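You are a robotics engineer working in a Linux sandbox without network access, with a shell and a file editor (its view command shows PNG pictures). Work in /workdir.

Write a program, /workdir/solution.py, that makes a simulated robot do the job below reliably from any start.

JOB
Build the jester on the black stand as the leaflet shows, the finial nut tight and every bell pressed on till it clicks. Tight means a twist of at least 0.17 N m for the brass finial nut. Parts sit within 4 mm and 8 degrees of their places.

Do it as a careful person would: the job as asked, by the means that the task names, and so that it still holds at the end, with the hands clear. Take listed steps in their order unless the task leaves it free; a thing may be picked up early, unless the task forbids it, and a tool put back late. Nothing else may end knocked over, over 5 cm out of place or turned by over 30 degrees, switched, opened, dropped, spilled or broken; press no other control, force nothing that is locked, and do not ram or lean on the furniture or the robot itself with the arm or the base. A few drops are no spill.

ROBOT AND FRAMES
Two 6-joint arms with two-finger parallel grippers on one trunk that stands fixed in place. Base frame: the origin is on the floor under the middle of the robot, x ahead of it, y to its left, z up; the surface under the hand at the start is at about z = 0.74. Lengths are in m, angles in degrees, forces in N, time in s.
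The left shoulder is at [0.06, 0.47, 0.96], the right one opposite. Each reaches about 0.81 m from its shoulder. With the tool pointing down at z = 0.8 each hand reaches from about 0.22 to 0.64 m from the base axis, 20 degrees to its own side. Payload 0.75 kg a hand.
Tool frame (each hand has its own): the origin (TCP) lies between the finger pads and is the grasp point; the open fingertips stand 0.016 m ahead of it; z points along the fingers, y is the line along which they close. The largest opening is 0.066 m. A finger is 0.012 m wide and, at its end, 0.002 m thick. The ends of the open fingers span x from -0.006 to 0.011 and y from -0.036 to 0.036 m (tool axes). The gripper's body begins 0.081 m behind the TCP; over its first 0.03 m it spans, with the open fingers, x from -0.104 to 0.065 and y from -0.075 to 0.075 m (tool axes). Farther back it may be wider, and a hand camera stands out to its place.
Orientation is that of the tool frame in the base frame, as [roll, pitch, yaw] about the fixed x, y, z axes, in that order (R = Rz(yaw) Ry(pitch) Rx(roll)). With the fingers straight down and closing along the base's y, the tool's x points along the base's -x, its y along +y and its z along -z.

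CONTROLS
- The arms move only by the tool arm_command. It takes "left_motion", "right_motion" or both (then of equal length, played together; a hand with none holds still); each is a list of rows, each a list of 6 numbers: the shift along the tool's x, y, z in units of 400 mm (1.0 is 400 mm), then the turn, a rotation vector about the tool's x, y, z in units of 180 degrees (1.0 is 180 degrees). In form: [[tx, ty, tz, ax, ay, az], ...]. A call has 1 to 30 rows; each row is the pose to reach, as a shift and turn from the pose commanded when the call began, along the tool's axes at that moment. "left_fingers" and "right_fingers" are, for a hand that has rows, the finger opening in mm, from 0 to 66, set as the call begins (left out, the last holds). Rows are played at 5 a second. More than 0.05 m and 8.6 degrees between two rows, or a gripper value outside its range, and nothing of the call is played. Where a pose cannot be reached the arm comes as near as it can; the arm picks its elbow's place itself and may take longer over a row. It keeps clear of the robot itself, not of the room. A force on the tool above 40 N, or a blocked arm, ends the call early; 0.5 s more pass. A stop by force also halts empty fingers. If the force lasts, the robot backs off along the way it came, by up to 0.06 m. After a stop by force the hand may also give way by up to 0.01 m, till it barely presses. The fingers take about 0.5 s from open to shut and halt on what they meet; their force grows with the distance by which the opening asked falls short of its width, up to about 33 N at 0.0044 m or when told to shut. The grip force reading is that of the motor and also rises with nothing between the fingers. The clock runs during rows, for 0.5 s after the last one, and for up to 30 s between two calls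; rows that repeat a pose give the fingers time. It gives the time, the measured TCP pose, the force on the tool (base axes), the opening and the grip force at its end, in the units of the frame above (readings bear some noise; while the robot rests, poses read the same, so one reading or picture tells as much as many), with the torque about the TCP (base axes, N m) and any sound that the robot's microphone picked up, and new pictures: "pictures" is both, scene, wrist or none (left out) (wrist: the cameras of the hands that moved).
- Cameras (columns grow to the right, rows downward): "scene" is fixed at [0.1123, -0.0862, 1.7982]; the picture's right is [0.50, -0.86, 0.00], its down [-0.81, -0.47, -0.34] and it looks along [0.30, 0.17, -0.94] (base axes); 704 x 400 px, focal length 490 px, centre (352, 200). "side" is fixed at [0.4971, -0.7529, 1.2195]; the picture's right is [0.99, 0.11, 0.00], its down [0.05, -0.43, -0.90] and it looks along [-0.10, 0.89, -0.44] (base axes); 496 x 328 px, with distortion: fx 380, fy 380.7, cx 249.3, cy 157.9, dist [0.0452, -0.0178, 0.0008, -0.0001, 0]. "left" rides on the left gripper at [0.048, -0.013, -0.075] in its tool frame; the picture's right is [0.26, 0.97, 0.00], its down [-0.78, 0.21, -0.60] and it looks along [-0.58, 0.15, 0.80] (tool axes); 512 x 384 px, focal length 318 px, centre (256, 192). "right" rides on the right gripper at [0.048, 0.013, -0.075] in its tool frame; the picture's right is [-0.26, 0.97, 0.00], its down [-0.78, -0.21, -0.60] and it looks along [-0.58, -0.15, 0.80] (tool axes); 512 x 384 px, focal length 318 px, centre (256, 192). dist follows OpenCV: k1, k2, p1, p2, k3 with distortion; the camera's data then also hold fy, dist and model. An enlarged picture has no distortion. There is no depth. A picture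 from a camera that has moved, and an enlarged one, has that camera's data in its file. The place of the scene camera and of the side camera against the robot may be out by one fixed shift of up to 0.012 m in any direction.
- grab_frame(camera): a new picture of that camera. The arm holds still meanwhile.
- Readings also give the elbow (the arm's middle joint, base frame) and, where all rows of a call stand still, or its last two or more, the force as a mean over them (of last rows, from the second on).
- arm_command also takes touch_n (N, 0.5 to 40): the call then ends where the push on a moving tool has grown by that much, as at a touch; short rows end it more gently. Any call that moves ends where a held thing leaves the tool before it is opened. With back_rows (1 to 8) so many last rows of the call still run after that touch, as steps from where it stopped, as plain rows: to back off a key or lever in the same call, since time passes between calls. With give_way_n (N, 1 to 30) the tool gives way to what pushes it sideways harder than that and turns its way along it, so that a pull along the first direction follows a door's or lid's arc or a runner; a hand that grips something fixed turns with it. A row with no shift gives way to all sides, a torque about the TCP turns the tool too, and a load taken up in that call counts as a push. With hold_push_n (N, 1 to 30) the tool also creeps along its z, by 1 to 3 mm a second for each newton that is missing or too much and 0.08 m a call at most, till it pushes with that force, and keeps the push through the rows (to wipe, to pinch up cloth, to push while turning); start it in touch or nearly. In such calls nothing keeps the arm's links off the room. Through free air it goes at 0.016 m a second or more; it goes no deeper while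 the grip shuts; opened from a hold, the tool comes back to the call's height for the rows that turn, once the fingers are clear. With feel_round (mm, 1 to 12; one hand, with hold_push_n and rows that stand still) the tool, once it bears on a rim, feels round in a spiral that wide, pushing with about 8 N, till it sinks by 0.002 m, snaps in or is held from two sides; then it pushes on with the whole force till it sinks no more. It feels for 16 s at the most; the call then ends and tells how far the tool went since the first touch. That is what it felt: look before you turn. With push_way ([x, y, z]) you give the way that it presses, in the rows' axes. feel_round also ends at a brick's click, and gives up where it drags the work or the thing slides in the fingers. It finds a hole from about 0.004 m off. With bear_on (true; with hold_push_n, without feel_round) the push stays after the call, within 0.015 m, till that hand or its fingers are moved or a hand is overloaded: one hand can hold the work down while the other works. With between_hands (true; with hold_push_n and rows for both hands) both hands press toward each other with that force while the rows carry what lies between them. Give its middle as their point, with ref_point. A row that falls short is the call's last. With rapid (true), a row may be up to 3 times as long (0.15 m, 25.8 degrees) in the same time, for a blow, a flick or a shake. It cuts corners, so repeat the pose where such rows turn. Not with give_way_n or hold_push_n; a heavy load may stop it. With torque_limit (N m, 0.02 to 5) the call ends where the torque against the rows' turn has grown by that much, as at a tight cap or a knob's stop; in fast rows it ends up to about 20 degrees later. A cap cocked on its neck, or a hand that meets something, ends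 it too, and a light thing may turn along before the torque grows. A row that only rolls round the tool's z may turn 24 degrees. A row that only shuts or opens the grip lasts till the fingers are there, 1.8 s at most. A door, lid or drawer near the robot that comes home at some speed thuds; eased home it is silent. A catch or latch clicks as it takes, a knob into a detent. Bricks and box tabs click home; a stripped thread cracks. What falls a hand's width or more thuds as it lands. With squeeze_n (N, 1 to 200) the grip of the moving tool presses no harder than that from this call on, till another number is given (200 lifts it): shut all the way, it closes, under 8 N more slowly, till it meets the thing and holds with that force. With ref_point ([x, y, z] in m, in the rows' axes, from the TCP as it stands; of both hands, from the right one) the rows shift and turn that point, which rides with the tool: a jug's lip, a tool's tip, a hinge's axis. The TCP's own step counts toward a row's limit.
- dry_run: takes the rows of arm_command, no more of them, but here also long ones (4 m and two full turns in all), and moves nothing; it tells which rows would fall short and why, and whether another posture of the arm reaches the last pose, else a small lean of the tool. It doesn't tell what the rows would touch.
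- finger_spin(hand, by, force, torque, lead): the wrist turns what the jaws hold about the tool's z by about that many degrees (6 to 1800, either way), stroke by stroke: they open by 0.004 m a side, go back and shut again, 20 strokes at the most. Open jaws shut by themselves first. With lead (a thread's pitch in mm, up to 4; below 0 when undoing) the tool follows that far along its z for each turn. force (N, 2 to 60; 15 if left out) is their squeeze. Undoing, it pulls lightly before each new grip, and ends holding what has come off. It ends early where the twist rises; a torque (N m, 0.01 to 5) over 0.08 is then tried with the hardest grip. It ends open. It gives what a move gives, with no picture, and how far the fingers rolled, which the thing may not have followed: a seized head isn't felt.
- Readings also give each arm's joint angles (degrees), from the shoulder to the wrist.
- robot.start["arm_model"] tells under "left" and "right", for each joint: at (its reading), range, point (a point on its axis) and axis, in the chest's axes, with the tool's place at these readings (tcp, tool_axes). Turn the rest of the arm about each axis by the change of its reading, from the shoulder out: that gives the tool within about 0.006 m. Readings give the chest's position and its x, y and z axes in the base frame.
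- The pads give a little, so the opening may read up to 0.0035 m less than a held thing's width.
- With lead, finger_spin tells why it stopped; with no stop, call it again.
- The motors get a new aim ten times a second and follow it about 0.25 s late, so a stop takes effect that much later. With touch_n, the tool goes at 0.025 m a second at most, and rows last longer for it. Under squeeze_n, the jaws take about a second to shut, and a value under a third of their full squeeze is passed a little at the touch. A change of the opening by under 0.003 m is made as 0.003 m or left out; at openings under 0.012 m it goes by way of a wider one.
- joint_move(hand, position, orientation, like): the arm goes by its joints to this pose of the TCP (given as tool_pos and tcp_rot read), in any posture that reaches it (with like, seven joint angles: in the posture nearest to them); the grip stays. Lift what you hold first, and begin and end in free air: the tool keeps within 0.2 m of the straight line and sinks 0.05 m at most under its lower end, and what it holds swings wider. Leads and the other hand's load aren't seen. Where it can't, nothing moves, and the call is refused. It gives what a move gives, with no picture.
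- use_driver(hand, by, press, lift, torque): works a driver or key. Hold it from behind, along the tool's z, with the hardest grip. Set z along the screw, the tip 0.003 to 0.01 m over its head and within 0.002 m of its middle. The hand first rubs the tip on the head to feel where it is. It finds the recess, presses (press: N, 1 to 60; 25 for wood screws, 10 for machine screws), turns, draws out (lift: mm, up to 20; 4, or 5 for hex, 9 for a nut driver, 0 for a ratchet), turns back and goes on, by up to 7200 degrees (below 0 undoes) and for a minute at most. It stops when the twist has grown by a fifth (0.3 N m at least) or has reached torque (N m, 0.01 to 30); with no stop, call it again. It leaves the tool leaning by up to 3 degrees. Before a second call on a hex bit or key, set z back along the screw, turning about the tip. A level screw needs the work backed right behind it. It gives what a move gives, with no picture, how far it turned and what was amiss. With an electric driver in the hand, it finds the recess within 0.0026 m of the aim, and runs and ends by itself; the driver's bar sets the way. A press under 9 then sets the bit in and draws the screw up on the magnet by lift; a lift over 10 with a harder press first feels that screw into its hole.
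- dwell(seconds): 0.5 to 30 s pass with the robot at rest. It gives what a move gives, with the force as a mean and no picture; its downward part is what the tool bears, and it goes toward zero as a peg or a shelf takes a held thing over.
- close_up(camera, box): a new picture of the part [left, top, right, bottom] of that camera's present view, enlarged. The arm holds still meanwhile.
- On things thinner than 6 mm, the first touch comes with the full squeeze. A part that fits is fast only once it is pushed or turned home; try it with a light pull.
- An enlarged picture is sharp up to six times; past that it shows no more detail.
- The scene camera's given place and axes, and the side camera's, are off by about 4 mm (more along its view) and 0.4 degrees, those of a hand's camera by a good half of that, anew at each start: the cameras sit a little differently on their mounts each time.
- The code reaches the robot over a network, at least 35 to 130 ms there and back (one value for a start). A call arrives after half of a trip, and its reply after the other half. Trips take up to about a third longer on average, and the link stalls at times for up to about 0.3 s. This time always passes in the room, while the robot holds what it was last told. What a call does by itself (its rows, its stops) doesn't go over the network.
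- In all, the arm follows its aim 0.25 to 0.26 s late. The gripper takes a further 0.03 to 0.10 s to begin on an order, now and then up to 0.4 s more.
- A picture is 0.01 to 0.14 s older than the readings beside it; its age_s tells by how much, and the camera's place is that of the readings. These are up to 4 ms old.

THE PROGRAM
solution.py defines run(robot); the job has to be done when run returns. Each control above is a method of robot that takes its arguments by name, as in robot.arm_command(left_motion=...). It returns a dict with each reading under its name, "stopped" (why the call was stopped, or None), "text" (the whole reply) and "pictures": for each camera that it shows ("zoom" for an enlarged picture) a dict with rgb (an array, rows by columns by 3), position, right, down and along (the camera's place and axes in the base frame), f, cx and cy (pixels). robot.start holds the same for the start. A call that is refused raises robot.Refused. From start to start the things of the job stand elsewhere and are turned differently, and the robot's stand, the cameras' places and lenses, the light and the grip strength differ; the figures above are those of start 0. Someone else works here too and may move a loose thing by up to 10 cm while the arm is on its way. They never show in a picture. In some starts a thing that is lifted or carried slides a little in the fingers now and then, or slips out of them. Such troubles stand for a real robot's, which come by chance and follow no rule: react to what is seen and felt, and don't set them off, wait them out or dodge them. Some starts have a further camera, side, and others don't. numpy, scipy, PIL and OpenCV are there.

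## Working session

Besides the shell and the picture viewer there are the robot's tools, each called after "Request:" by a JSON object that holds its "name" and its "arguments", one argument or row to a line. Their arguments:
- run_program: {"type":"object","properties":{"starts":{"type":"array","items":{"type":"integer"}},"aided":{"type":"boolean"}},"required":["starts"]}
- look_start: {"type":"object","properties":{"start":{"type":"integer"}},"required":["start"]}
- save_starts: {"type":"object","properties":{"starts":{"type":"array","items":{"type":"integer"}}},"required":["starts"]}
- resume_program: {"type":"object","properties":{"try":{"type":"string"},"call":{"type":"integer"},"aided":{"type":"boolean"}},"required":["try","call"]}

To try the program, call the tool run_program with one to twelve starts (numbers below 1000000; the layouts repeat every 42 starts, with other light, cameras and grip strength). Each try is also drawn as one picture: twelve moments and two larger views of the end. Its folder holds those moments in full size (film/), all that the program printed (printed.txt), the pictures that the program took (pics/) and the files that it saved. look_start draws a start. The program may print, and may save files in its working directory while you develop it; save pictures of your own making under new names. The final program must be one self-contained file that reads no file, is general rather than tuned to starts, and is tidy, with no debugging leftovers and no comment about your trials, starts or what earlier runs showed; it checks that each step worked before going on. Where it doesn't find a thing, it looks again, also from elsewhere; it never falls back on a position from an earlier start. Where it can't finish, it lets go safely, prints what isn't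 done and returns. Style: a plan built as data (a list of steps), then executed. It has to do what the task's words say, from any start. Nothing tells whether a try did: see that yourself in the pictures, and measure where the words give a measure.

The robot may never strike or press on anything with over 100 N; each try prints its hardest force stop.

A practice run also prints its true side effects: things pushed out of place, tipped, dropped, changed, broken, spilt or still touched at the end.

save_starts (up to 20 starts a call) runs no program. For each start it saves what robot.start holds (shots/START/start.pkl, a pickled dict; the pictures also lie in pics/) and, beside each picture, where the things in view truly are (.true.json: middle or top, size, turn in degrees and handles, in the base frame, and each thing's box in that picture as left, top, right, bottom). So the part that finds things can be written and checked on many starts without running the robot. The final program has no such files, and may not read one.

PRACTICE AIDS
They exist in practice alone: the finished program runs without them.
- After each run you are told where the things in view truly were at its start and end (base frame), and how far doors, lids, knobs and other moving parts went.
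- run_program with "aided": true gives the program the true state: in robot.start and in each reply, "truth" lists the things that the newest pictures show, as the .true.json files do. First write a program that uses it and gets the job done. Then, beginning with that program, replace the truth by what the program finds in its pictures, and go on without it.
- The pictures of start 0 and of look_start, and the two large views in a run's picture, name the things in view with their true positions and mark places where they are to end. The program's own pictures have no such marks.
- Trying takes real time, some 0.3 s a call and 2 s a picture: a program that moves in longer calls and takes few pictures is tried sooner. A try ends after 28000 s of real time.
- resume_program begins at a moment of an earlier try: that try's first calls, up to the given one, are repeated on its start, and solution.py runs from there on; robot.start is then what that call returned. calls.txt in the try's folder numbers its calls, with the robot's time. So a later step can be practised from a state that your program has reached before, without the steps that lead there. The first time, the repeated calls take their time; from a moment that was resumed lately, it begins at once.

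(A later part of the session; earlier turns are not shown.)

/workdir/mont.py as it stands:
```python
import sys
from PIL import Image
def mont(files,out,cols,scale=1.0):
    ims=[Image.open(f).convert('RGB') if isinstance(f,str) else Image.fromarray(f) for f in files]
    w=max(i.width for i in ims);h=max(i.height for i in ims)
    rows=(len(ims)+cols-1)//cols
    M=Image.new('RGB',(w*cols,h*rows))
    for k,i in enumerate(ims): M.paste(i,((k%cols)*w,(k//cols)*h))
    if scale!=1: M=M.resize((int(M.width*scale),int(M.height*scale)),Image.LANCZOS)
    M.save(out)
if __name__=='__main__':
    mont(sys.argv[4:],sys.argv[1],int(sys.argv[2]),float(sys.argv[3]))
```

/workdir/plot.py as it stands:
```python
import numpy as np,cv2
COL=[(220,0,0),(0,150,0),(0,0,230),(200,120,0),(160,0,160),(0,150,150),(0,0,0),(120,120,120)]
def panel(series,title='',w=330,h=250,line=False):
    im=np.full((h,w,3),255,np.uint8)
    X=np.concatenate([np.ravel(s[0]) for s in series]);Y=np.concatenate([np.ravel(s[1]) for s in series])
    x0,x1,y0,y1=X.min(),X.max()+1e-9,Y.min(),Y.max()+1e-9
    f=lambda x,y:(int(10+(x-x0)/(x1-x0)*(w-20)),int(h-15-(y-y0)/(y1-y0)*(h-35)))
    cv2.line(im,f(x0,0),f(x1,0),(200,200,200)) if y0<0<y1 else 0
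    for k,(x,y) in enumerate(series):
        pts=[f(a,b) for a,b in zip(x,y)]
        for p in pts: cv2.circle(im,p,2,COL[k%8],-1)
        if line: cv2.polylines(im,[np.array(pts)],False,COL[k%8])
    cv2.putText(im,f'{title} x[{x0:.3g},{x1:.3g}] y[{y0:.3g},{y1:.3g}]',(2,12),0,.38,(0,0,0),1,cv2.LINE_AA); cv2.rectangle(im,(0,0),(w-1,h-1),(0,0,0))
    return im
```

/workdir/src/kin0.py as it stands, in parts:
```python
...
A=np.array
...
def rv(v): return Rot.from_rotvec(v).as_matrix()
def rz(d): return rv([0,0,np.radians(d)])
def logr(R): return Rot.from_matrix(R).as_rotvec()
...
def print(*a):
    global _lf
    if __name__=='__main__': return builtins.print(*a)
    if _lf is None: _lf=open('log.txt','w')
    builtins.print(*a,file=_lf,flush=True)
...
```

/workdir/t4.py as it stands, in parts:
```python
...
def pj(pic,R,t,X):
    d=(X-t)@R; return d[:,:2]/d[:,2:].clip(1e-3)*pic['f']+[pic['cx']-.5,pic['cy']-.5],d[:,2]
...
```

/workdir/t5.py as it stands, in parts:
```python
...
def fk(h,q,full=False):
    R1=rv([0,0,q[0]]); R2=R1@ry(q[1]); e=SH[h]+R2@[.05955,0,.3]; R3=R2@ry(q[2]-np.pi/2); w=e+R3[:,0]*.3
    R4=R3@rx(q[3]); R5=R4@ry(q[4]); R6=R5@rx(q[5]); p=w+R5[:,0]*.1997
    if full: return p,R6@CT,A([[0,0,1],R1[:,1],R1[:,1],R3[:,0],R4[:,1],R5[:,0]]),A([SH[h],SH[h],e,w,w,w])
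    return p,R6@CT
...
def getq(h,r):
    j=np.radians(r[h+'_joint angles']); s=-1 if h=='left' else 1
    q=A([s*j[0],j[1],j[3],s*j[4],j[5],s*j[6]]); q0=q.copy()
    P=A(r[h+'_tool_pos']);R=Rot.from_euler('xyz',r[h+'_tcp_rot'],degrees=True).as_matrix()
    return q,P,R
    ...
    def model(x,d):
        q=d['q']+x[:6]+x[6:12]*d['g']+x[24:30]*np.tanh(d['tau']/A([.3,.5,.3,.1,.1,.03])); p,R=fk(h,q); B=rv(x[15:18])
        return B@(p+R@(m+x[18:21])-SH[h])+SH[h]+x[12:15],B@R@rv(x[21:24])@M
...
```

```bash
cd /workdir/runs/008*; grep -v None log.txt; python3 ../../mont.py ../../v/m1.png 4 0.98 o_hand{0,1,2,4,5,6,7,8}.png o_sidehand{2,4,6,10}.png;  python3 ../../mont.py ../../v/m2.png 4 0.98 o_bell{01,02,12,20,21,22}z.png o_nut2z.png o_stand{1,2}z.png o_head2z.png o_horn{00,11}z.png
```

```text
Traceback (most recent call last):
  File "/workdir/runs/008_start3/../../mont.py", line 12, in <module>
    mont(sys.argv[4:],sys.argv[1],int(sys.argv[2]),float(sys.argv[3]))
    ~~~~^^^^^^^^^^^^^^^^^^^^^^^^^^^^^^^^^^^^^^^^^^^^^^^^^^^^^^^^^^^^^^
  File "/workdir/runs/008_start3/../../mont.py", line 4, in mont
    ims=[Image.open(f).convert('RGB') if isinstance(f,str) else Image.fromarray(f) for f in files]
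         ~~~~~~~~~~^^^
FileNotFoundError: [Errno 2] No such file or directory: 'o_hand0.png'
Traceback (most recent call last):
  File "/workdir/runs/008_start3/../../mont.py", line 12, in <module>
    mont(sys.argv[4:],sys.argv[1],int(sys.argv[2]),float(sys.argv[3]))
    ~~~~^^^^^^^^^^^^^^^^^^^^^^^^^^^^^^^^^^^^^^^^^^^^^^^^^^^^^^^^^^^^^^
  File "/workdir/runs/008_start3/../../mont.py", line 4, in mont
    ims=[Image.open(f).convert('RGB') if isinstance(f,str) else Image.fromarray(f) for f in files]
         ~~~~~~~~~~^^^
FileNotFoundError: [Errno 2] No such file or directory: 'o_bell01z.png'
```

View /workdir/v/m1.png

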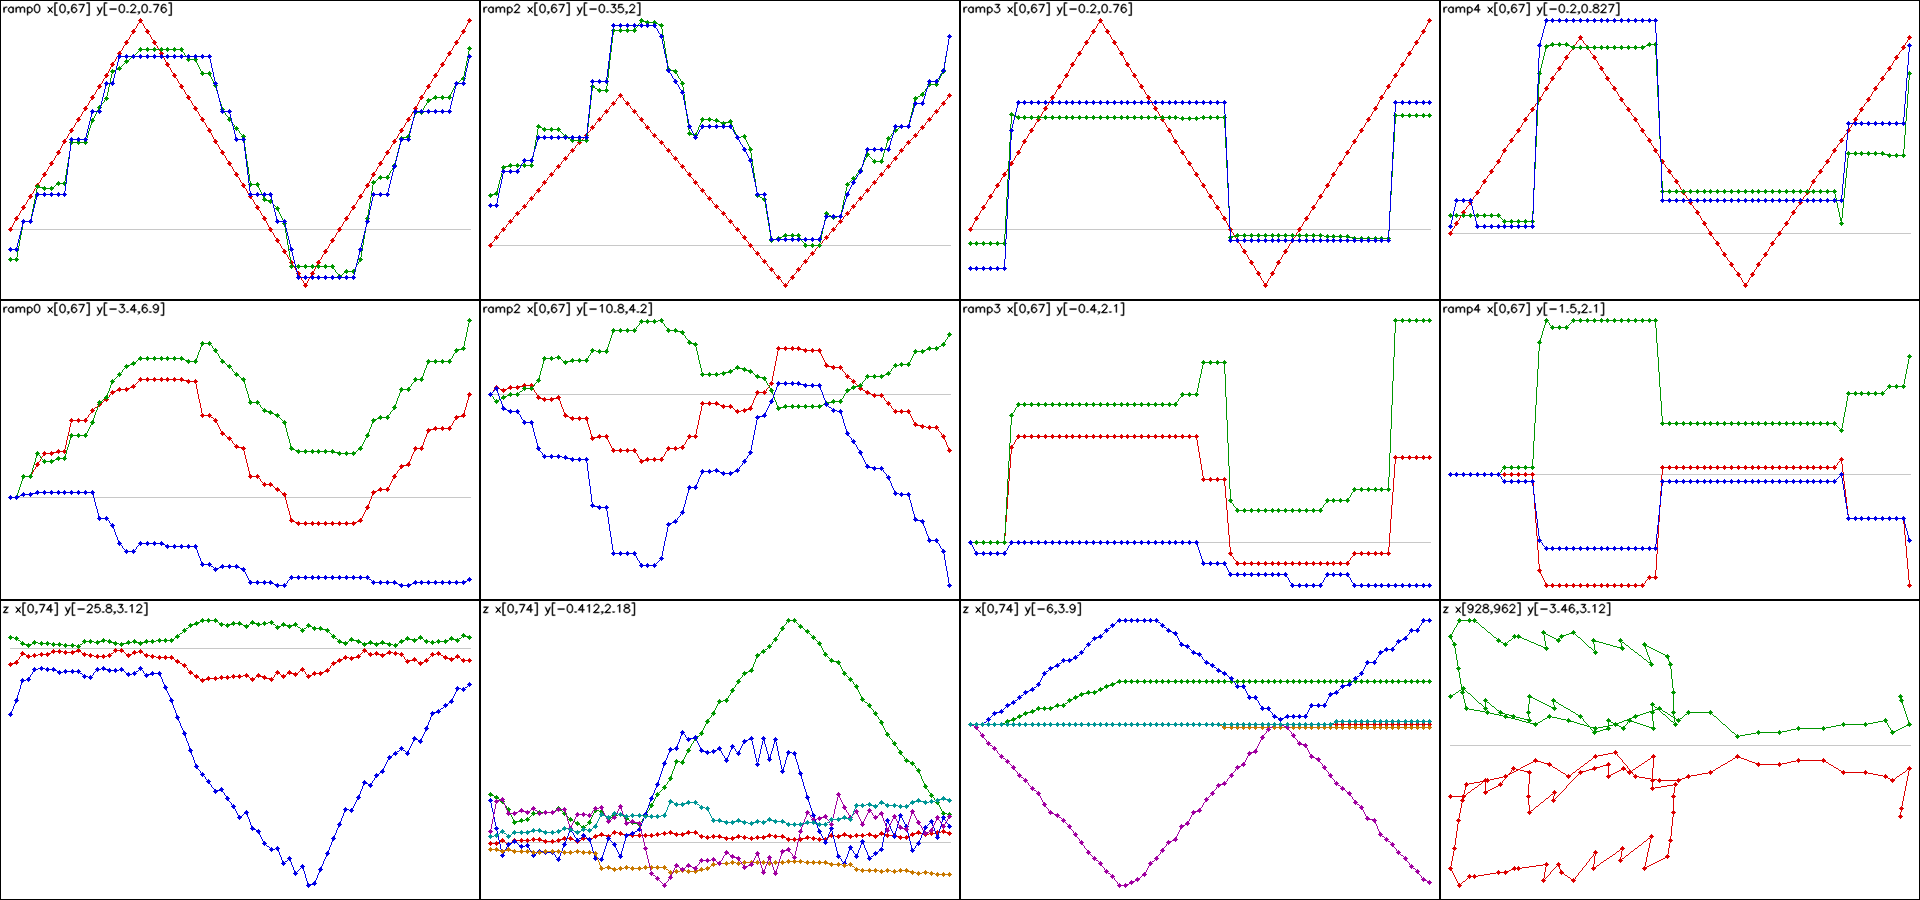

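View /workdir/v/m2.png

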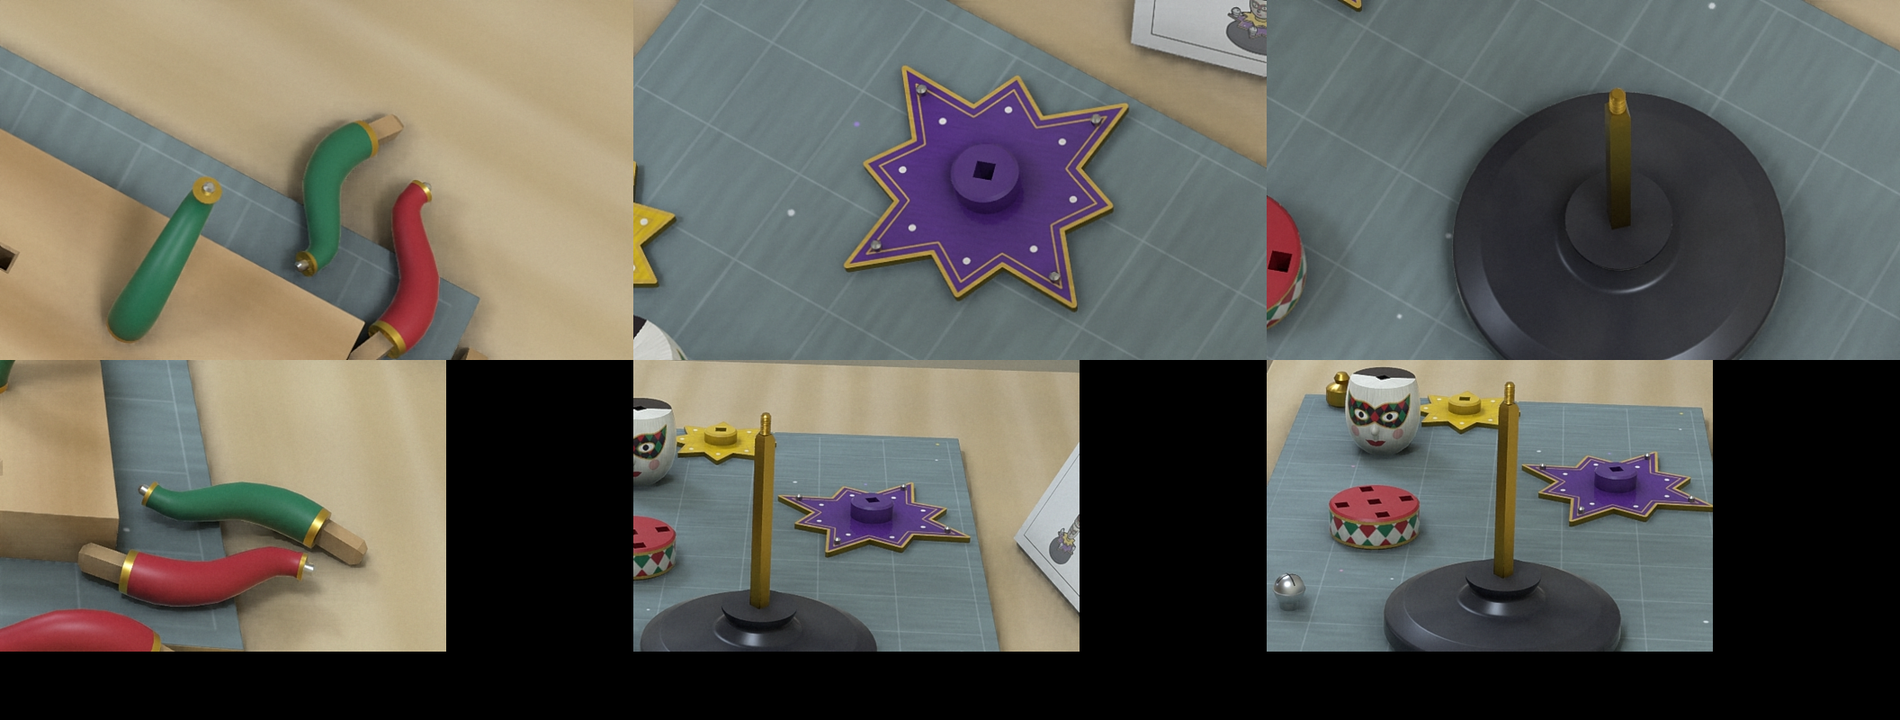

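```bash
cd /workdir; tail -5 runs/008*/log.txt; cat > t8.py <<'E'
exec(open('t5.py').read().split("if __name__")[0])
for s in range(20):
    st=pickle.load(open(f'shots/{s}/start.pkl','rb')); o=[]
    for h in ('left','right'):
        pic=st['pictures'][h]; am=st['arm_model'][h]; R=A(am['tool_axes']); 
        q,P,R2=getq(h,st); R=R if np.abs(R-R2).max()<np.abs(R.T-R2).max() else R.T
        o+=[R2.T@(pic['position']-P)*1e3,np.degrees(logr(R2.T@np.c_[pic['right'],pic['down'],pic['along']])),pic['f'],am['point'][1]]
    if s<8: print(s,*o,pic['rgb'].shape[:2],st['pictures']['scene']['rgb'].shape[:2])
for run in ['004_start3','004_start11']:
  D=pickle.load(open(f'v/cal_{run}.pkl','rb'))
  for h in ('left','right'):
    E=[d for d in D if d['h']==h and d['inl']>.7*d['vis'] and d['inl']>150 and 'step' in d['f']]
    m=A([.0475,-.014 if h=='left' else .014,-.0755]); q,P,R=getq(h,E[0]['r']); M=R.T@E[0]['R0']
    tr=A([d['t']-d['R']@M.T@m for d in E]); 
    src={'cam':A([d['t0']-d['R0']@M.T@m for d in E]),'tcp':A([d['r'][h+'_tool_pos'] for d in E]),'joint':A([fk(h,getq(h,d['r'])[0])[0] for d in E])}
    src['t+j']=(src['tcp']+src['joint'])/2
    print(run,h,{k:((v-tr).std(0)*1e3).round(2).tolist() for k,v in src.items()})
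E
python3 t8.py
cat > t9.py <<'E'
exec(open('t4.py').read().split("if __name__=='__main__':\n  for")[0])
for run,c,a in [('004_start3',(.452,.0945),-1.69),('004_start11',(.459,.075),-1.96)]:
  X=P@rz(a).T+[*c,.749];Tg=Tn@rz(a).T
  D=pickle.load(open(f'v/cal_{run}.pkl','rb'))
  for h in ('left','right'):
    E=[d for d in D if d['h']==h and d['inl']>.8*d['vis'] and d['inl']>300 and 'cal' in d['f']]; obs=[]
    for d in E:
        pic=pickle.load(open(d['f'],'rb'))['pic']; R,t=d['R'],d['t']
        im=pic['rgb'].astype(np.float32); g=np.log(im.sum(2)+10); b=cv2.GaussianBlur(im,(0,0),1.5)
        m=(b[...,0]<1.1*b[...,2])&(b[...,1]>.85*b[...,2])&(b[...,1]>70)&(b[...,1]<175)&(b[...,1]>1.02*b[...,0]); m=cv2.erode(m.astype(np.uint8),np.ones((9,9)))
        r1=((cv2.GaussianBlur(g,(0,0),.9)-cv2.GaussianBlur(g,(0,0),2.5)))*m
        uv,z=pj(pic,R,t,X); u2,_=pj(pic,R,t,X+Tg*1e-3); tt=u2-uv; L=np.linalg.norm(tt,axis=1,keepdims=True); tt/=L; n=np.c_[-tt[:,1],tt[:,0]]; s=np.arange(-2,2.1,.5)
        pr=sum(mc(r1,(uv[:,None]+n[:,None]*s[:,None]+(tt*L)[:,None]*k).transpose(2,0,1)[::-1],order=1) for k in (-1.6,-.8,0,.8,1.6))/5
        i=pr[:,1:-1].argmax(1)+1; k=np.arange(len(i)); a_,b_,c=pr[k,i-1],pr[k,i],pr[k,i+1]
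        ok=(z>.05)&(z<.5)&(b_>.008)&(b_>a_)&(b_>c); off=s[i]+.25*(a_-c)/(a_-2*b_+c-1e-12)
        obs.append((X[ok],(uv+n*off[:,None])[ok],n[ok],R,t,pic['f']))
    def f(x):
        o=[]
        for k,(Xk,tg,n,R,t,F) in enumerate(obs):
            y=x[4+6*k:10+6*k]; d=(Xk-t-y[3:])@(rv(y[:3])@R); u=d[:,:2]/d[:,2:]; u=u*(1+x[3]*(u*u).sum(1,keepdims=True))*(F+x[0])+[255.5+x[1],191.5+x[2]]
            o.append(((u-tg)*n).sum(1))
        return np.concatenate(o)
    o=least_squares(f,np.zeros(4+6*len(obs)),loss='cauchy',f_scale=.3,x_scale='jac',max_nfev=15); print(run,h,len(obs),obs[0][5],o.x[:4].round(3),np.median(np.abs(o.fun))*1.48)
E
python3 t9.py
```

```text
go right [-2.2  2.6 17.8] [ 0.9 -1.  -0.1] [-8.1, -3.6, 2.0] None
go right [  1.3   1.6 -10.8] [ 0.3  1.1 -0.1] [8.0, 2.9, -5.1] None
go right [ 1.4 -2.6  5. ] [ 0.  -0.6 -0.2] [4.3, 0.7, -2.8] None
go right [-8.2 33.7  3.4] [ -1.3   3.  -28. ] [5.9, 3.7, -4.3] None
go right [ 124.5 -229.7   -7.5] [ 22.5 -29.5 -35.9] [7.2, 2.8, -4.4] None
0 [ 47.45 -13.86 -75.57] [-31.09 -23.86  72.52] 318.5 [0.06, 0.47, 0.0] [ 48.03  14.63 -75.7 ] [-25.62 -33.26 100.9 ] 318.5 [0.06, -0.47, 0.0] (384, 512) (400, 704)
1 [ 47.56 -13.62 -75.41] [-31.09 -24.05  72.39] 318.5 [0.06, 0.47, 0.0] [ 47.8   14.37 -75.65] [-25.66 -33.39 100.69] 318.5 [0.06, -0.47, 0.0] (384, 512) (400, 704)
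2 [ 47.13 -13.69 -75.44] [-31.22 -23.97  72.46] 318.5 [0.06, 0.47, 0.0] [ 48.3   14.31 -75.85] [-25.76 -33.4  100.85] 318.5 [0.06, -0.47, 0.0] (384, 512) (400, 704)
3 [ 47.53 -13.78 -75.64] [-31.16 -23.98  72.45] 318.5 [0.06, 0.47, 0.0] [ 48.2   14.49 -76.02] [-25.7  -33.38 100.81] 318.5 [0.06, -0.47, 0.0] (384, 512) (400, 704)
4 [ 47.4 -13.8 -75.5] [-31.13 -23.91  72.38] 318.5 [0.06, 0.47, 0.0] [ 48.2  14.8 -76. ] [-25.65 -33.31 100.72] 318.5 [0.06, -0.47, 0.0] (384, 512) (400, 704)
5 [ 47.33 -13.81 -75.42] [-31.17 -23.91  72.41] 318.5 [0.06, 0.47, 0.0] [ 48.1   14.17 -75.83] [-25.66 -33.26 100.81] 318.5 [0.06, -0.47, 0.0] (384, 512) (400, 704)
6 [ 47.13 -13.94 -75.4 ] [-31.17 -23.83  72.43] 318.5 [0.06, 0.47, 0.0] [ 48.11  14.69 -76.22] [-25.64 -33.36 100.75] 318.5 [0.06, -0.47, 0.0] (384, 512) (400, 704)
7 [ 47.26 -14.08 -75.47] [-31.16 -24.07  72.38] 318.5 [0.06, 0.47, 0.0] [ 47.97  14.49 -75.76] [-25.72 -33.48 100.79] 318.5 [0.06, -0.47, 0.0] (384, 512) (400, 704)
004_start3 left {'cam': [0.09, 0.13, 0.12], 'tcp': [0.17, 0.13, 0.15], 'joint': [0.21, 0.23, 0.23], 't+j': [0.16, 0.15, 0.16]}
004_start3 right {'cam': [0.14, 0.1, 0.12], 'tcp': [0.15, 0.12, 0.13], 'joint': [0.15, 0.21, 0.2], 't+j': [0.12, 0.14, 0.11]}
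004_start11 left {'cam': [0.14, 0.14, 0.13], 'tcp': [0.15, 0.15, 0.15], 'joint': [0.23, 0.19, 0.2], 't+j': [0.16, 0.14, 0.15]}
004_start11 right {'cam': [0.14, 0.13, 0.1], 'tcp': [0.16, 0.14, 0.11], 'joint': [0.18, 0.22, 0.38], 't+j': [0.13, 0.13, 0.2]}
004_start3 left 25 318.5 [-0.161  0.039 -0.294 -0.   ] 0.10946586362306343
004_start3 right 17 318.5 [-0.265 -0.109  0.058 -0.001] 0.146167050685363
004_start11 left 20 318.5 [-0.454 -0.015 -0.464  0.   ] 0.13755220673609017
004_start11 right 17 318.5 [-0.272 -0.159  0.125 -0.001] 0.15138568404793162
```

```bash
cd /workdir; mkdir -p old; mv t?.py old/; cat > src/a_geometry.py <<'E'
"""Builds the jester on its stand, step by step as the leaflet shows."""
import itertools
import re
from dataclasses import dataclass

import cv2
import numpy as np
from numpy.linalg import norm
from scipy.interpolate import CubicSpline
from scipy.ndimage import map_coordinates
from scipy.spatial.transform import Rotation

MM = 1e-3
DEG = np.pi / 180
X, Y, Z = np.eye(3)
TABLE_Z = 0.740
MAT_Z = 0.749
MAT_HALF = np.array([0.16, 0.40])


class Setback(Exception):
    """An attempt did not work; the step may be tried again."""


# ---------------------------------------------------------------- frames

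def unit(v):
    v = np.asarray(v, float)
    return v / np.maximum(norm(v, axis=-1, keepdims=True), 1e-12)


def dot(a, b):
    return np.einsum('...i,...i', a, b)


def frame(rotvec=(0, 0, 0), origin=(0, 0, 0)):
    """4 x 4 frames from rotation vectors and origins; both may be stacks."""
    rotvec, origin = np.broadcast_arrays(np.asarray(rotvec, float), np.asarray(origin, float))
    lead = rotvec.shape[:-1]
    out = np.zeros(lead + (4, 4))
    out[..., :3, :3] = Rotation.from_rotvec(rotvec.reshape(-1, 3).copy()).as_matrix().reshape(lead + (3, 3))
    out[..., :3, 3] = origin
    out[..., 3, 3] = 1
    return out


def axes(x, y, z, origin):
    columns = np.stack(np.broadcast_arrays(x, y, z, origin), -1)
    return np.concatenate([columns, np.broadcast_to([0, 0, 0, 1.], columns.shape[:-2] + (1, 4))], -2)


def shift(by):
    return axes(X, Y, Z, np.asarray(by, float))


def turn(axis, angle):
    return frame(np.multiply.outer(angle, axis))


def inverse(pose):
    return np.linalg.inv(pose)


def origin(pose):
    return pose[..., :3, 3]


def swing(pose, vectors):
    return vectors @ np.swapaxes(pose[..., :3, :3], -1, -2)


def carry(pose, points):
    points = np.asarray(points, float)
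    return swing(pose, points) + (origin(pose) if points.ndim == 1 else origin(pose)[..., None, :])


def rotvec_of(pose):
    return Rotation.from_matrix(pose[..., :3, :3].reshape(-1, 3, 3)).as_rotvec().reshape(pose.shape[:-2] + (3,))


def gap(start, end):
    """Shift and turn (outer axes, about the frame's own origin) that lead from start to end."""
    return np.concatenate([origin(end) - origin(start), rotvec_of(end @ inverse(start))], -1)


def nudged(pose, step):
    """The converse of gap."""
    step = np.asarray(step, float)
    out = frame(step[..., 3:]) @ pose
    out[..., :3, 3] = origin(pose) + step[..., :3]
    return out


def spread(metres, degrees):
    """Covariance of a pose from the standard deviations of its shift and turn."""
    return np.diag(np.r_[np.broadcast_to(metres, 3), np.broadcast_to(degrees, 3) * DEG] ** 2)


def azimuth(v):
    return np.arctan2(v[..., 1], v[..., 0])


def wrapped(value, period=2 * np.pi):
    return (value + period / 2) % period - period / 2


def lattice(*ranges):
    return np.array(list(itertools.product(*ranges)), float)
E
cat > src/c_chain.py <<'E'


# ---------------------------------------------------------------- kinematics

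JOINT_AXES = (Z, Y, Y, X, Y, X)
TOOL_AXES = axes(-Z, Y, X, np.zeros(3))
JOINT_LIMITS = np.array([[-170, -95, 22, -165, 14, -168], [170, 67, 170, 165, 121, 168]]) * DEG


class Chain:
    """An arm's geometry: as its motors read it, and as it truly is once calibrated."""

    def __init__(self, model, chest):
        points = np.array(model['point'])
        self.shoulder = points[1] + chest
        self.upper, self.fore = norm(points[3] - points[1]), norm(points[5] - points[3])
        self.hand = norm(model['tcp'] - points[5])
        rise = points[3] - points[1]
        self.crook = np.arctan2(dot(np.cross(Z, rise), model['axis'][1]), rise[2]) - model['at'][1] * DEG
        self.links = [shift(self.shoulder), np.eye(4),
                      shift(carry(turn(Y, self.crook), self.upper * Z)) @ turn(Y, -np.pi / 2),
                      shift(self.fore * X), np.eye(4), np.eye(4), shift(self.hand * X) @ TOOL_AXES]
        self.mount = np.eye(4)
        self.errors = np.zeros((7, 6))
        doubt = np.tile([1 * MM] * 3 + [0.15 * DEG] * 3, (7, 1))
        doubt[:6, 3:] += np.array(JOINT_AXES) * np.array([[1], [1], [1], [3], [3], [4]]) * DEG
        doubt[0] = [15 * MM, 15 * MM, 5 * MM, 0.5 * DEG, 0.5 * DEG, 1.5 * DEG]
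        doubt[6] = [2.5 * MM] * 3 + [0.25 * DEG] * 3
        self.doubt = doubt.ravel()
        self.covariance = np.diag(self.doubt ** 2)

    def frames(self, q, true=True):
        """The frame before each joint, then the tool's."""
        out, pose = [], np.eye(4)
        flaws = frame(self.errors[:, 3:] * true, self.errors[:, :3] * true)
        for k, axis in enumerate(JOINT_AXES):
            pose = pose @ (self.links[k] @ flaws[k])
            out.append(pose)
            pose = pose @ turn(axis, q[..., k])
        return out + [pose @ self.links[6]]

    def tool(self, q, true=True):
        return self.frames(q, true)[6]

    @property
    def lens(self):
        """The camera's true frame in the tool's."""
        return self.mount @ frame(self.errors[6, 3:], self.errors[6, :3])

    def jacobian(self, q, point=(0, 0, 0)):
        """Shift and turn, for each joint, of a point that rides with the tool."""
        frames = self.frames(q)
        ways = np.array([swing(f, axis) for f, axis in zip(frames, JOINT_AXES)])
        arms = carry(frames[6], point) - origin(np.array(frames[:6]))
        return np.vstack([np.cross(ways, arms).T, ways.T])

    def read_joints(self, pose):
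        """Joint angles at which the motors read this tool pose; elbow up and wrist bent down."""
        wrist = origin(pose) - self.hand * pose[..., :3, 2] - self.shoulder
        far = norm(wrist, axis=-1)
        bend = np.arccos(np.clip((far ** 2 - self.upper ** 2 - self.fore ** 2) / (2 * self.upper * self.fore), -1, 1))
        lean = np.arccos(wrist[..., 2] / far) - np.arctan2(self.fore * np.sin(bend),
                                                           self.upper + self.fore * np.cos(bend))
        waist = azimuth(wrist)
        r = turn(Y, np.pi / 2 - lean - bend) @ turn(Z, -waist) @ pose @ TOOL_AXES.T
        return np.stack([waist, lean - self.crook, bend + self.crook, np.arctan2(r[..., 1, 0], -r[..., 2, 0]),
                         np.arccos(np.clip(r[..., 0, 0], -1, 1)), np.arctan2(r[..., 0, 1], r[..., 0, 2])], -1)

    def joints(self, pose):
        """Joint angles that truly bring the tool to this pose."""
        q = self.read_joints(pose)
        for _ in range(3):
            q = self.read_joints(pose @ inverse(self.tool(q)) @ self.tool(q, true=False))
        return q

    def predict(self, q):
        """The camera's true pose, and how it depends on the errors."""
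        frames = self.frames(q)
        camera = frames[6] @ self.lens
        blocks = []
        for f in frames[:6] + [camera]:
            r = f[:3, :3]
            blocks.append(np.block([[r, np.cross(r.T, origin(camera) - origin(f)).T], [np.zeros((3, 3)), r]]))
        return camera, np.hstack(blocks)

    def calibrate(self, sightings):
        """Fits the errors to (joint angles, camera pose seen, its covariance); returns each one's misfit."""
        misfits = np.zeros(len(sightings))
        for trusting in (True, True, False, False):
            normal = np.diag(self.doubt ** -2.)
            pull = -normal @ self.errors.ravel()
            for k, (q, seen, covariance) in enumerate(sightings):
                camera, slope = self.predict(q)
                off = gap(camera, seen)
                weight = np.linalg.inv(covariance + READING_NOISE)
                misfits[k] = off @ weight @ off
                if not trusting:
                    weight = weight / (1 + misfits[k] / 20)
                normal, pull = normal + slope.T @ weight @ slope, pull + slope.T @ weight @ off
            self.covariance = np.linalg.inv(normal)
            self.errors = self.errors + (self.covariance @ pull).reshape(7, 6)
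        return misfits


READING_NOISE = spread(0.15 * MM, 0.03)


def leeway(q):
    """How far the nearest joint is from its limit."""
    return np.minimum(q - JOINT_LIMITS[0], JOINT_LIMITS[1] - q).min(-1)


def tool_axes(heading, tilt, roll=0.):
    """Fingers down, leaning by tilt toward the heading, then rolled about themselves."""
    return turn(Z, heading) @ turn(Y, np.pi - np.asarray(tilt)) @ turn(Z, roll)
E
cat > src/d_picture.py <<'E'


# ---------------------------------------------------------------- pictures and the mat's grid

GRID_PITCH = 0.05
GRID_LINES = (np.array([-150.5, -100, -50, 0, 50, 100, 150.5]) * MM,
              np.r_[-390.8, np.arange(-350, 351, 50), 390.2] * MM)
MAT_COLOUR = np.array([110., 126., 126.])


def stated_pose(data):
    pose = axes(data['right'], data['down'], data['along'], data['position'])
    return frame(rotvec_of(pose), origin(pose))


def sample(image, uv):
    """Bilinear samples of an image at a stack of pixel places; nothing outside."""
    flat = np.clip(uv.reshape(-1, 2), -9, 9999).astype(np.float32)
    rows = np.resize(flat, (len(flat) // 1024 + 1, 1024, 2))
    values = cv2.remap(image, rows, None, cv2.INTER_LINEAR)
    return values.reshape((-1,) + image.shape[2:])[:len(flat)].reshape(uv.shape[:-1] + image.shape[2:])


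class Picture:
    """A picture with its camera's pose, its colours balanced by gain."""

    def __init__(self, data, pose, gain=1.):
        self.rgb = (data['rgb'] * gain).astype(np.float32)
        self.focal = data['f']
        self.centre = np.array([data['cx'], data['cy']]) - 0.5
        self.size = np.array(self.rgb.shape[1::-1])
        self.pose = pose
        self.hands = []
        self.paints = {}

    def project(self, points):
        local = (points - origin(self.pose)) @ self.pose[:3, :3]
        return local[..., :2] / np.maximum(local[..., 2:], 1e-4) * self.focal + self.centre

    def shows(self, uv, margin=2):
        return ((uv > margin) & (uv < self.size - 1 - margin)).all(-1)

    def local_rays(self, uv):
        return np.concatenate([(uv - self.centre) / self.focal, np.ones(uv.shape[:-1] + (1,))], -1)

    def on_level(self, uv, height):
        return on_level(self.pose, self.local_rays(uv), height)

    def pixels(self, stride):
        rows, columns = np.mgrid[0:self.size[1]:stride, 0:self.size[0]:stride]
        return np.stack([columns.ravel(), rows.ravel()], -1)

    def ground(self):
        """+1 where the picture has the mat's colour, -1 where it has the table's."""
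        red, green, blue = np.moveaxis(cv2.GaussianBlur(self.rgb, (0, 0), 1.5) + 1, -1, 0)
        mat = (red < 1.15 * blue) & (blue < 1.4 * red) & (green ** 2 > 1.04 * red * blue) & (abs(green - 125) < 55)
        wood = (red > 1.25 * blue) & (red < 2.1 * blue) & (green > 95)
        return mat.astype(np.float32) - wood

    def grid_points(self, reach):
        """Middles of the thin light lines on the mat, and the direction across each."""
        width = max(1.3, 0.0005 * self.focal / reach)
        light = cv2.GaussianBlur(np.log(self.rgb.sum(2) + 10), (0, 0), width)
        dy, dx = np.gradient(light)
        (dxy, dxx), dyy = np.gradient(dx), np.gradient(dy, axis=0)
        angle = 0.5 * np.arctan2(-2 * dxy, dyy - dxx)
        split = np.hypot((dxx - dyy) / 2, dxy)
        curve = (dxx + dyy) / 2 - split - 1e-9
        offset = -(dx * np.cos(angle) + dy * np.sin(angle)) / curve
        on_mat = cv2.erode((self.ground() > 0).astype(np.uint8), np.ones((int(7 * width),) * 2), borderValue=0) > 0
        strength = -curve * width ** 2
        floor = max(0.007, 3 * np.median(abs(strength[on_mat]))) if on_mat.any() else 1
        rows, columns = np.nonzero(on_mat & (abs(offset) < 0.55) & (strength > floor) & (split > -0.3 * curve))
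        across = np.stack([np.cos(angle[rows, columns]), np.sin(angle[rows, columns])], -1)
        return np.stack([columns, rows], -1) + across * offset[rows, columns, None], across


def on_level(pose, local_rays, height):
    """Where rays from a camera meet a level plane."""
    rays, start = swing(pose, local_rays), origin(pose)[..., None, :]
    return start + rays * (height - start[..., 2:]) / np.minimum(rays[..., 2:], -1e-3)


def find_mat(picture):
    """The mat's frame as a fixed camera shows it, and the share of the mat that is seen."""
    cell = 4 * MM
    xs, ys = np.arange(0.1, 0.85, cell), np.arange(-0.8, 0.9, cell)
    ground = picture.ground()
    inner = tuple(int(n) | 1 for n in 2 * MAT_HALF[::-1] / cell)
    outer = tuple(n + 12 for n in inner)
    places = np.stack(np.broadcast_arrays(xs[:, None], ys, MAT_Z), -1)
    found = []
    for yaw in np.arange(-8, 8.1, 0.5) * DEG:
        turned = carry(turn(Z, yaw), places)
        plan = sample(ground, picture.project(turned))
        inside = cv2.boxFilter(plan, -1, inner, normalize=False)
        score = 2 * inside - cv2.boxFilter(plan, -1, outer, normalize=False)
        best = np.unravel_index(score.argmax(), score.shape)
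        found.append((score[best], frame(yaw * Z, turned[best]), inside[best] / np.prod(inner)))
    return max(found, key=lambda f: f[0])[1:]


def grid_guess(picture, rays, along, pose):
    """A first camera pose over the mat (in its frame) when the given one may be several degrees out."""
    tilts = np.arange(-6, 6.1, 2)
    poses = nudged(pose, lattice([0], [0], [-0.006, 0.006], tilts * DEG, tilts * DEG, np.arange(-12, 12.1, 1.5) * DEG))
    stride = len(rays) // 700 + 1
    rays, along = rays[::stride], along[::stride]
    run = abs(on_level(pose, along, 0) - on_level(pose, rays, 0))
    family = np.stack([run[:, 0] < run[:, 1], run[:, 0] >= run[:, 1]], -1)
    waves = (np.exp(2j * np.pi / GRID_PITCH * on_level(poses, rays, 0)[..., :2]) * family).sum(1)
    best = abs(waves).sum(1).argmax()
    slides = (lattice([-1, 0, 1], [-1, 0, 1]) - np.angle(waves[best]) / (2 * np.pi)) * GRID_PITCH
    pixels = picture.pixels(4)
    places = on_level(poses[best], picture.local_rays(pixels), 0)[:, :2]
    inside = (abs(places + slides[:, None]) < MAT_HALF).all(-1)
    agreement = inside @ sample(picture.ground(), pixels) - 2000 * norm(slides, axis=1)
    return shift(np.r_[slides[agreement.argmax()], 0]) @ poses[best]


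def locate_on_grid(picture, mat, covariance):
    """The camera's pose as the mat's grid shows it, with its covariance; None if the grid doesn't tell."""
    start = pose = inverse(mat) @ picture.pose
    uv, across = picture.grid_points(1.2 * pose[2, 3])
    near = norm(on_level(pose, picture.local_rays(uv), 0) - origin(pose), axis=1) < min(0.55, 3.5 * pose[2, 3])
    if near.sum() < 150:
        return None
    uv, across = uv[near], across[near]
    rays, along = picture.local_rays(uv), picture.local_rays(uv + across[:, ::-1] * [-1, 1])
    beside = picture.local_rays(uv + across)
    if np.trace(covariance[3:, 3:]) > (1.2 * DEG) ** 2:
        pose = grid_guess(picture, rays, along, pose)
    prior = np.linalg.inv(100 * covariance)
    for tolerance in (6, 5, 4, 3, 2, 1.5, 1, 0.7, 0.5, 0.5):
        places = on_level(pose, rays, 0)
        run = abs(unit(on_level(pose, along, 0) - places))
        normals = np.where(run[:, :1] < run[:, 1:2], X, Y)
        offs = [places[:, k, None] - GRID_LINES[k] for k in (0, 1)]
        offs = np.stack([o[np.arange(len(o)), abs(o).argmin(1)] for o in offs], -1)
        pixel = abs(dot(on_level(pose, beside, 0) - places, normals)) + 1e-6
        misses = dot(offs, normals[:, :2]) / pixel
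        arms = places - origin(pose)
        pushes = normals - Z * (dot(arms, normals) / arms[:, 2])[:, None]
        slope = np.hstack([pushes, np.cross(arms, pushes)]) / pixel[:, None]
        usable = (run[:, :2].min(1) < 0.3) & (abs(places[:, :2]) < MAT_HALF).all(1)
        weights = usable / (1 + (misses / tolerance) ** 2) ** 2 / 0.8 ** 2
        normal = slope.T @ (slope * weights[:, None]) + prior
        pose = nudged(pose, np.linalg.solve(normal, prior @ gap(pose, start) - slope.T @ (weights * misses)))
    if (usable & (abs(misses) < 0.8)).sum() < max(120, 0.4 * len(uv)):
        return None
    to_room = np.kron(np.eye(2), mat[:3, :3])
    return mat @ pose, to_room @ np.linalg.inv(normal) @ to_room.T
E
cat > lib.py <<'E'
import glob,pickle,sys,time,os
for _f in sorted(glob.glob('/workdir/src/?_*.py')): exec(compile(open(_f).read(),_f,'exec'))
from mont import mont
from plot import panel
from PIL import Image
np.set_printoptions(linewidth=200,suppress=True,precision=2)
def load(f): return pickle.load(open(f,'rb'))
def readpose(r,h): return frame(Rotation.from_euler('xyz',r[h+'_tcp_rot'],degrees=True).as_rotvec(),r[h+'_tool_pos'])
E
cat > t1.py <<'E'
exec(open('lib.py').read())
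for s in range(20):
    st=load(f'shots/{s}/start.pkl'); o=[]
    for c in ('scene','side'):
        d=st['pictures'][c]; m,sh=find_mat(Picture(d,stated_pose(d))); o+=[origin(m)[:2]*1e3,round(rotvec_of(m)[2]/DEG,1),round(sh,2)]
    print(s,*o)
for run,s in (('004_start3',3),('004_start11',11)):
    st=load(f'shots/{s}/start.pkl'); d=st['pictures']['scene']; mat,_=find_mat(Picture(d,stated_pose(d)))
    for h in ('left','right'):
        ch=Chain(st['arm_model'][h],np.array([0,0,.96])); D=[load(f) for f in sorted(glob.glob(f'runs/{run}/cal_{h}*.pkl'))]
        ch.mount=inverse(readpose(st,h))@stated_pose(st['pictures'][h]); S=[];E=[];t=time.time()
        for d in D:
            q=ch.read_joints(stated_pose(d['pic'])@inverse(ch.mount)); cam,J=ch.predict(q)
            r=locate_on_grid(Picture(d['pic'],cam),mat,J@ch.covariance@J.T+READING_NOISE)
            if r is None: continue
            E.append(gap(cam@inverse(ch.lens),r[0]@inverse(ch.lens))); S.append((q,*r)); mf=ch.calibrate(S)
        E=np.array(E)/([MM]*3+[DEG]*3); print(run,h,len(S),time.time()-t,'innov',E[:3],E[8:].std(0),'misfit',mf.round(0)); print(ch.errors/([MM]*3+[DEG]*3))
E
python3 t1.py
```

```text
0 [461.13 127.98] -0.5 0.59 [464. 132.] 0.0 0.57
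1 [464. -16.] 0.0 0.49 [463.84 -20.05] -0.5 0.39
2 [516.  84.] 0.0 0.05 [508.  52.] 0.0 0.42
3 [454.57  92.13] -1.5 0.5 [464.92 103.95] -0.5 0.22
4 [447.53 -55.91] -0.5 0.33 [400.33 914.53] 2.0 0.96
5 [436. 144.] 0.0 0.29 [446.45 136.23] -1.0 0.17
6 [453.33 107.9 ] 1.5 0.53 [446.07  79.7 ] 1.5 0.36
7 [441.82 100.3 ] -1.0 0.45 [434.1  116.44] -1.0 0.54
8 [444.65   0.73] -3.0 0.53 [445.28  12.71] -3.0 0.51
9 [446.8   72.45] -2.0 0.5 [447.64  96.44] -2.0 0.01
10 [453.2  136.05] -0.5 0.51 [310.89 891.95] 8.0 0.75
11 [458.15  76.03] -1.5 0.59 [449.89 104.16] -1.0 0.52
12 [454.36  84.14] -1.5 0.5 [-10.43 905.48] 7.0 -0.04
13 [464. 100.] 0.0 0.52 [455.14  99.98] 0.5 0.48
14 [442.26  80.45] -1.5 0.49 [441.73  60.46] -1.5 0.42
15 [431.25  87.77] 0.5 0.46 [440.75  84.16] -0.5 0.48
16 [440.93 179.72] 1.0 0.34 [445.   175.79] 1.0 0.48
17 [511.22  48.93] 1.0 0.6 [495.7   36.33] 0.5 0.45
18 [448.35  16.18] -1.0 0.51 [448.16  16.09] -0.5 0.49
19 [466.28 107.74] -3.0 0.45 [123.52 897.07] -1.5 0.77
004_start3 left 30 1.4022924900054932 innov [[ -4.13 -13.18  -1.64  -0.6   -1.45  -0.64]
 [ -3.    -1.21   0.02   0.26  -0.09   0.06]
 [  0.62   0.42  -0.19  -0.06   0.02   0.16]] [0.3  0.25 0.26 0.04 0.05 0.03] misfit [1. 2. 9. 0. 9. 4. 5. 1. 3. 2. 3. 1. 6. 6. 2. 9. 5. 3. 2. 3. 2. 1. 5. 5. 3. 4. 2. 0. 4. 4.]
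[[ -8.69 -13.36  -1.83   0.01   0.66  -0.16]
 [  0.07  -0.18  -0.07  -0.01  -0.59  -0.  ]
 [ -0.58  -0.18   0.16   0.02  -0.33   0.  ]
 [ -0.32  -0.18   0.21   0.26   0.02   0.02]
 [ -0.32   0.16  -0.03   0.    -1.22  -0.02]
 [ -0.03   0.16   0.01   0.57  -0.     0.02]
 [  2.37   0.26  -0.06   0.01  -0.07  -0.07]]
004_start3 right 30 1.2527306079864502 innov [[ -3.1  -10.62  -0.32   4.29  -0.08  -0.49]
 [ -0.99  -0.93   1.09  -0.02  -0.59   0.  ]
 [ -1.35   0.89  -0.11  -0.29   0.09  -0.03]] [0.47 0.36 0.29 0.1  0.1  0.04] misfit [10.  9.  6.  5.  4.  6.  6.  4. 18.  7.  4.  6.  4.  7.  5. 17.  9.  2.  5.  7.  3. 13.  2.  9.  9.  7. 13.  6.  8.  8.]
[[-12.67 -16.26   0.6    0.32   0.37  -0.96]
 [  1.12  -0.46   0.02  -0.03   0.    -0.01]
 [ -0.09  -0.46  -0.01  -0.02  -0.2   -0.05]
 [ -0.11  -0.45   0.4    2.85   0.04  -0.09]
 [ -0.1    0.48   0.12   0.    -2.27  -0.04]
 [  0.18   0.49  -0.38  -1.44  -0.01   0.04]
 [ -2.65   0.02   1.44  -0.19   0.21   0.17]]
004_start11 left 30 1.3219523429870605 innov [[ 8.01 -7.05 -1.34  3.07  1.49 -2.12]
 [-0.46 -0.97 -0.23  0.02 -0.22 -0.05]
 [-0.36  0.04  0.28  0.    0.09 -0.07]] [0.19 0.3  0.29 0.06 0.06 0.03] misfit [ 2.  1.  0.  4. 23. 10.  2. 14.  2.  4.  5.  2.  6.  6.  6.  6.  3.  7.  5.  1.  3.  2.  2.  2.  2.  5.  6.  2.  4.  1.]
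[[ 15.5  -13.83  -0.83   0.29  -0.37  -0.76]
 [ -0.39   0.02  -0.03   0.02   0.23  -0.01]
 [ -0.58   0.02   0.09   0.01   0.04   0.05]
 [ -0.02   0.02  -0.08   2.48  -0.01   0.03]
 [ -0.04  -0.1    0.32   0.     2.38   0.07]
 [  0.14  -0.09   0.49   0.16   0.01   0.05]
 [  0.45  -0.13   1.01   0.15  -0.09  -0.07]]
004_start11 right 30 1.2402656078338623 innov [[  7.08 -11.68   2.77   1.64  -0.9   -5.87]
 [ -5.43   0.55  -0.42   0.04  -0.03   0.04]
 [  2.46  -1.52   0.89   0.53   0.38   0.06]] [0.27 0.28 0.3  0.06 0.06 0.04] misfit [ 1.  1.  7. 11.  2.  8.  7.  2. 10.  1.  3.  3.  3.  6.  4.  7.  5.  7.  3.  3.  3.  1.  3.  4.  4.  4.  7.  7.  6.  2.]
[[  1.9  -12.79  -0.09   0.25  -0.3   -0.37]
 [  0.38   0.03   0.    -0.1    0.6   -0.  ]
 [ -0.14   0.03  -0.1    0.03  -0.32  -0.01]
 [ -0.07   0.04   0.24   1.14   0.02   0.01]
 [ -0.07   0.14  -0.03   0.    -1.5   -0.01]
 [ -0.43   0.13  -0.18   5.2   -0.     0.  ]
 [ -1.8   -0.49  -3.74   0.01  -0.08  -0.01]]
```

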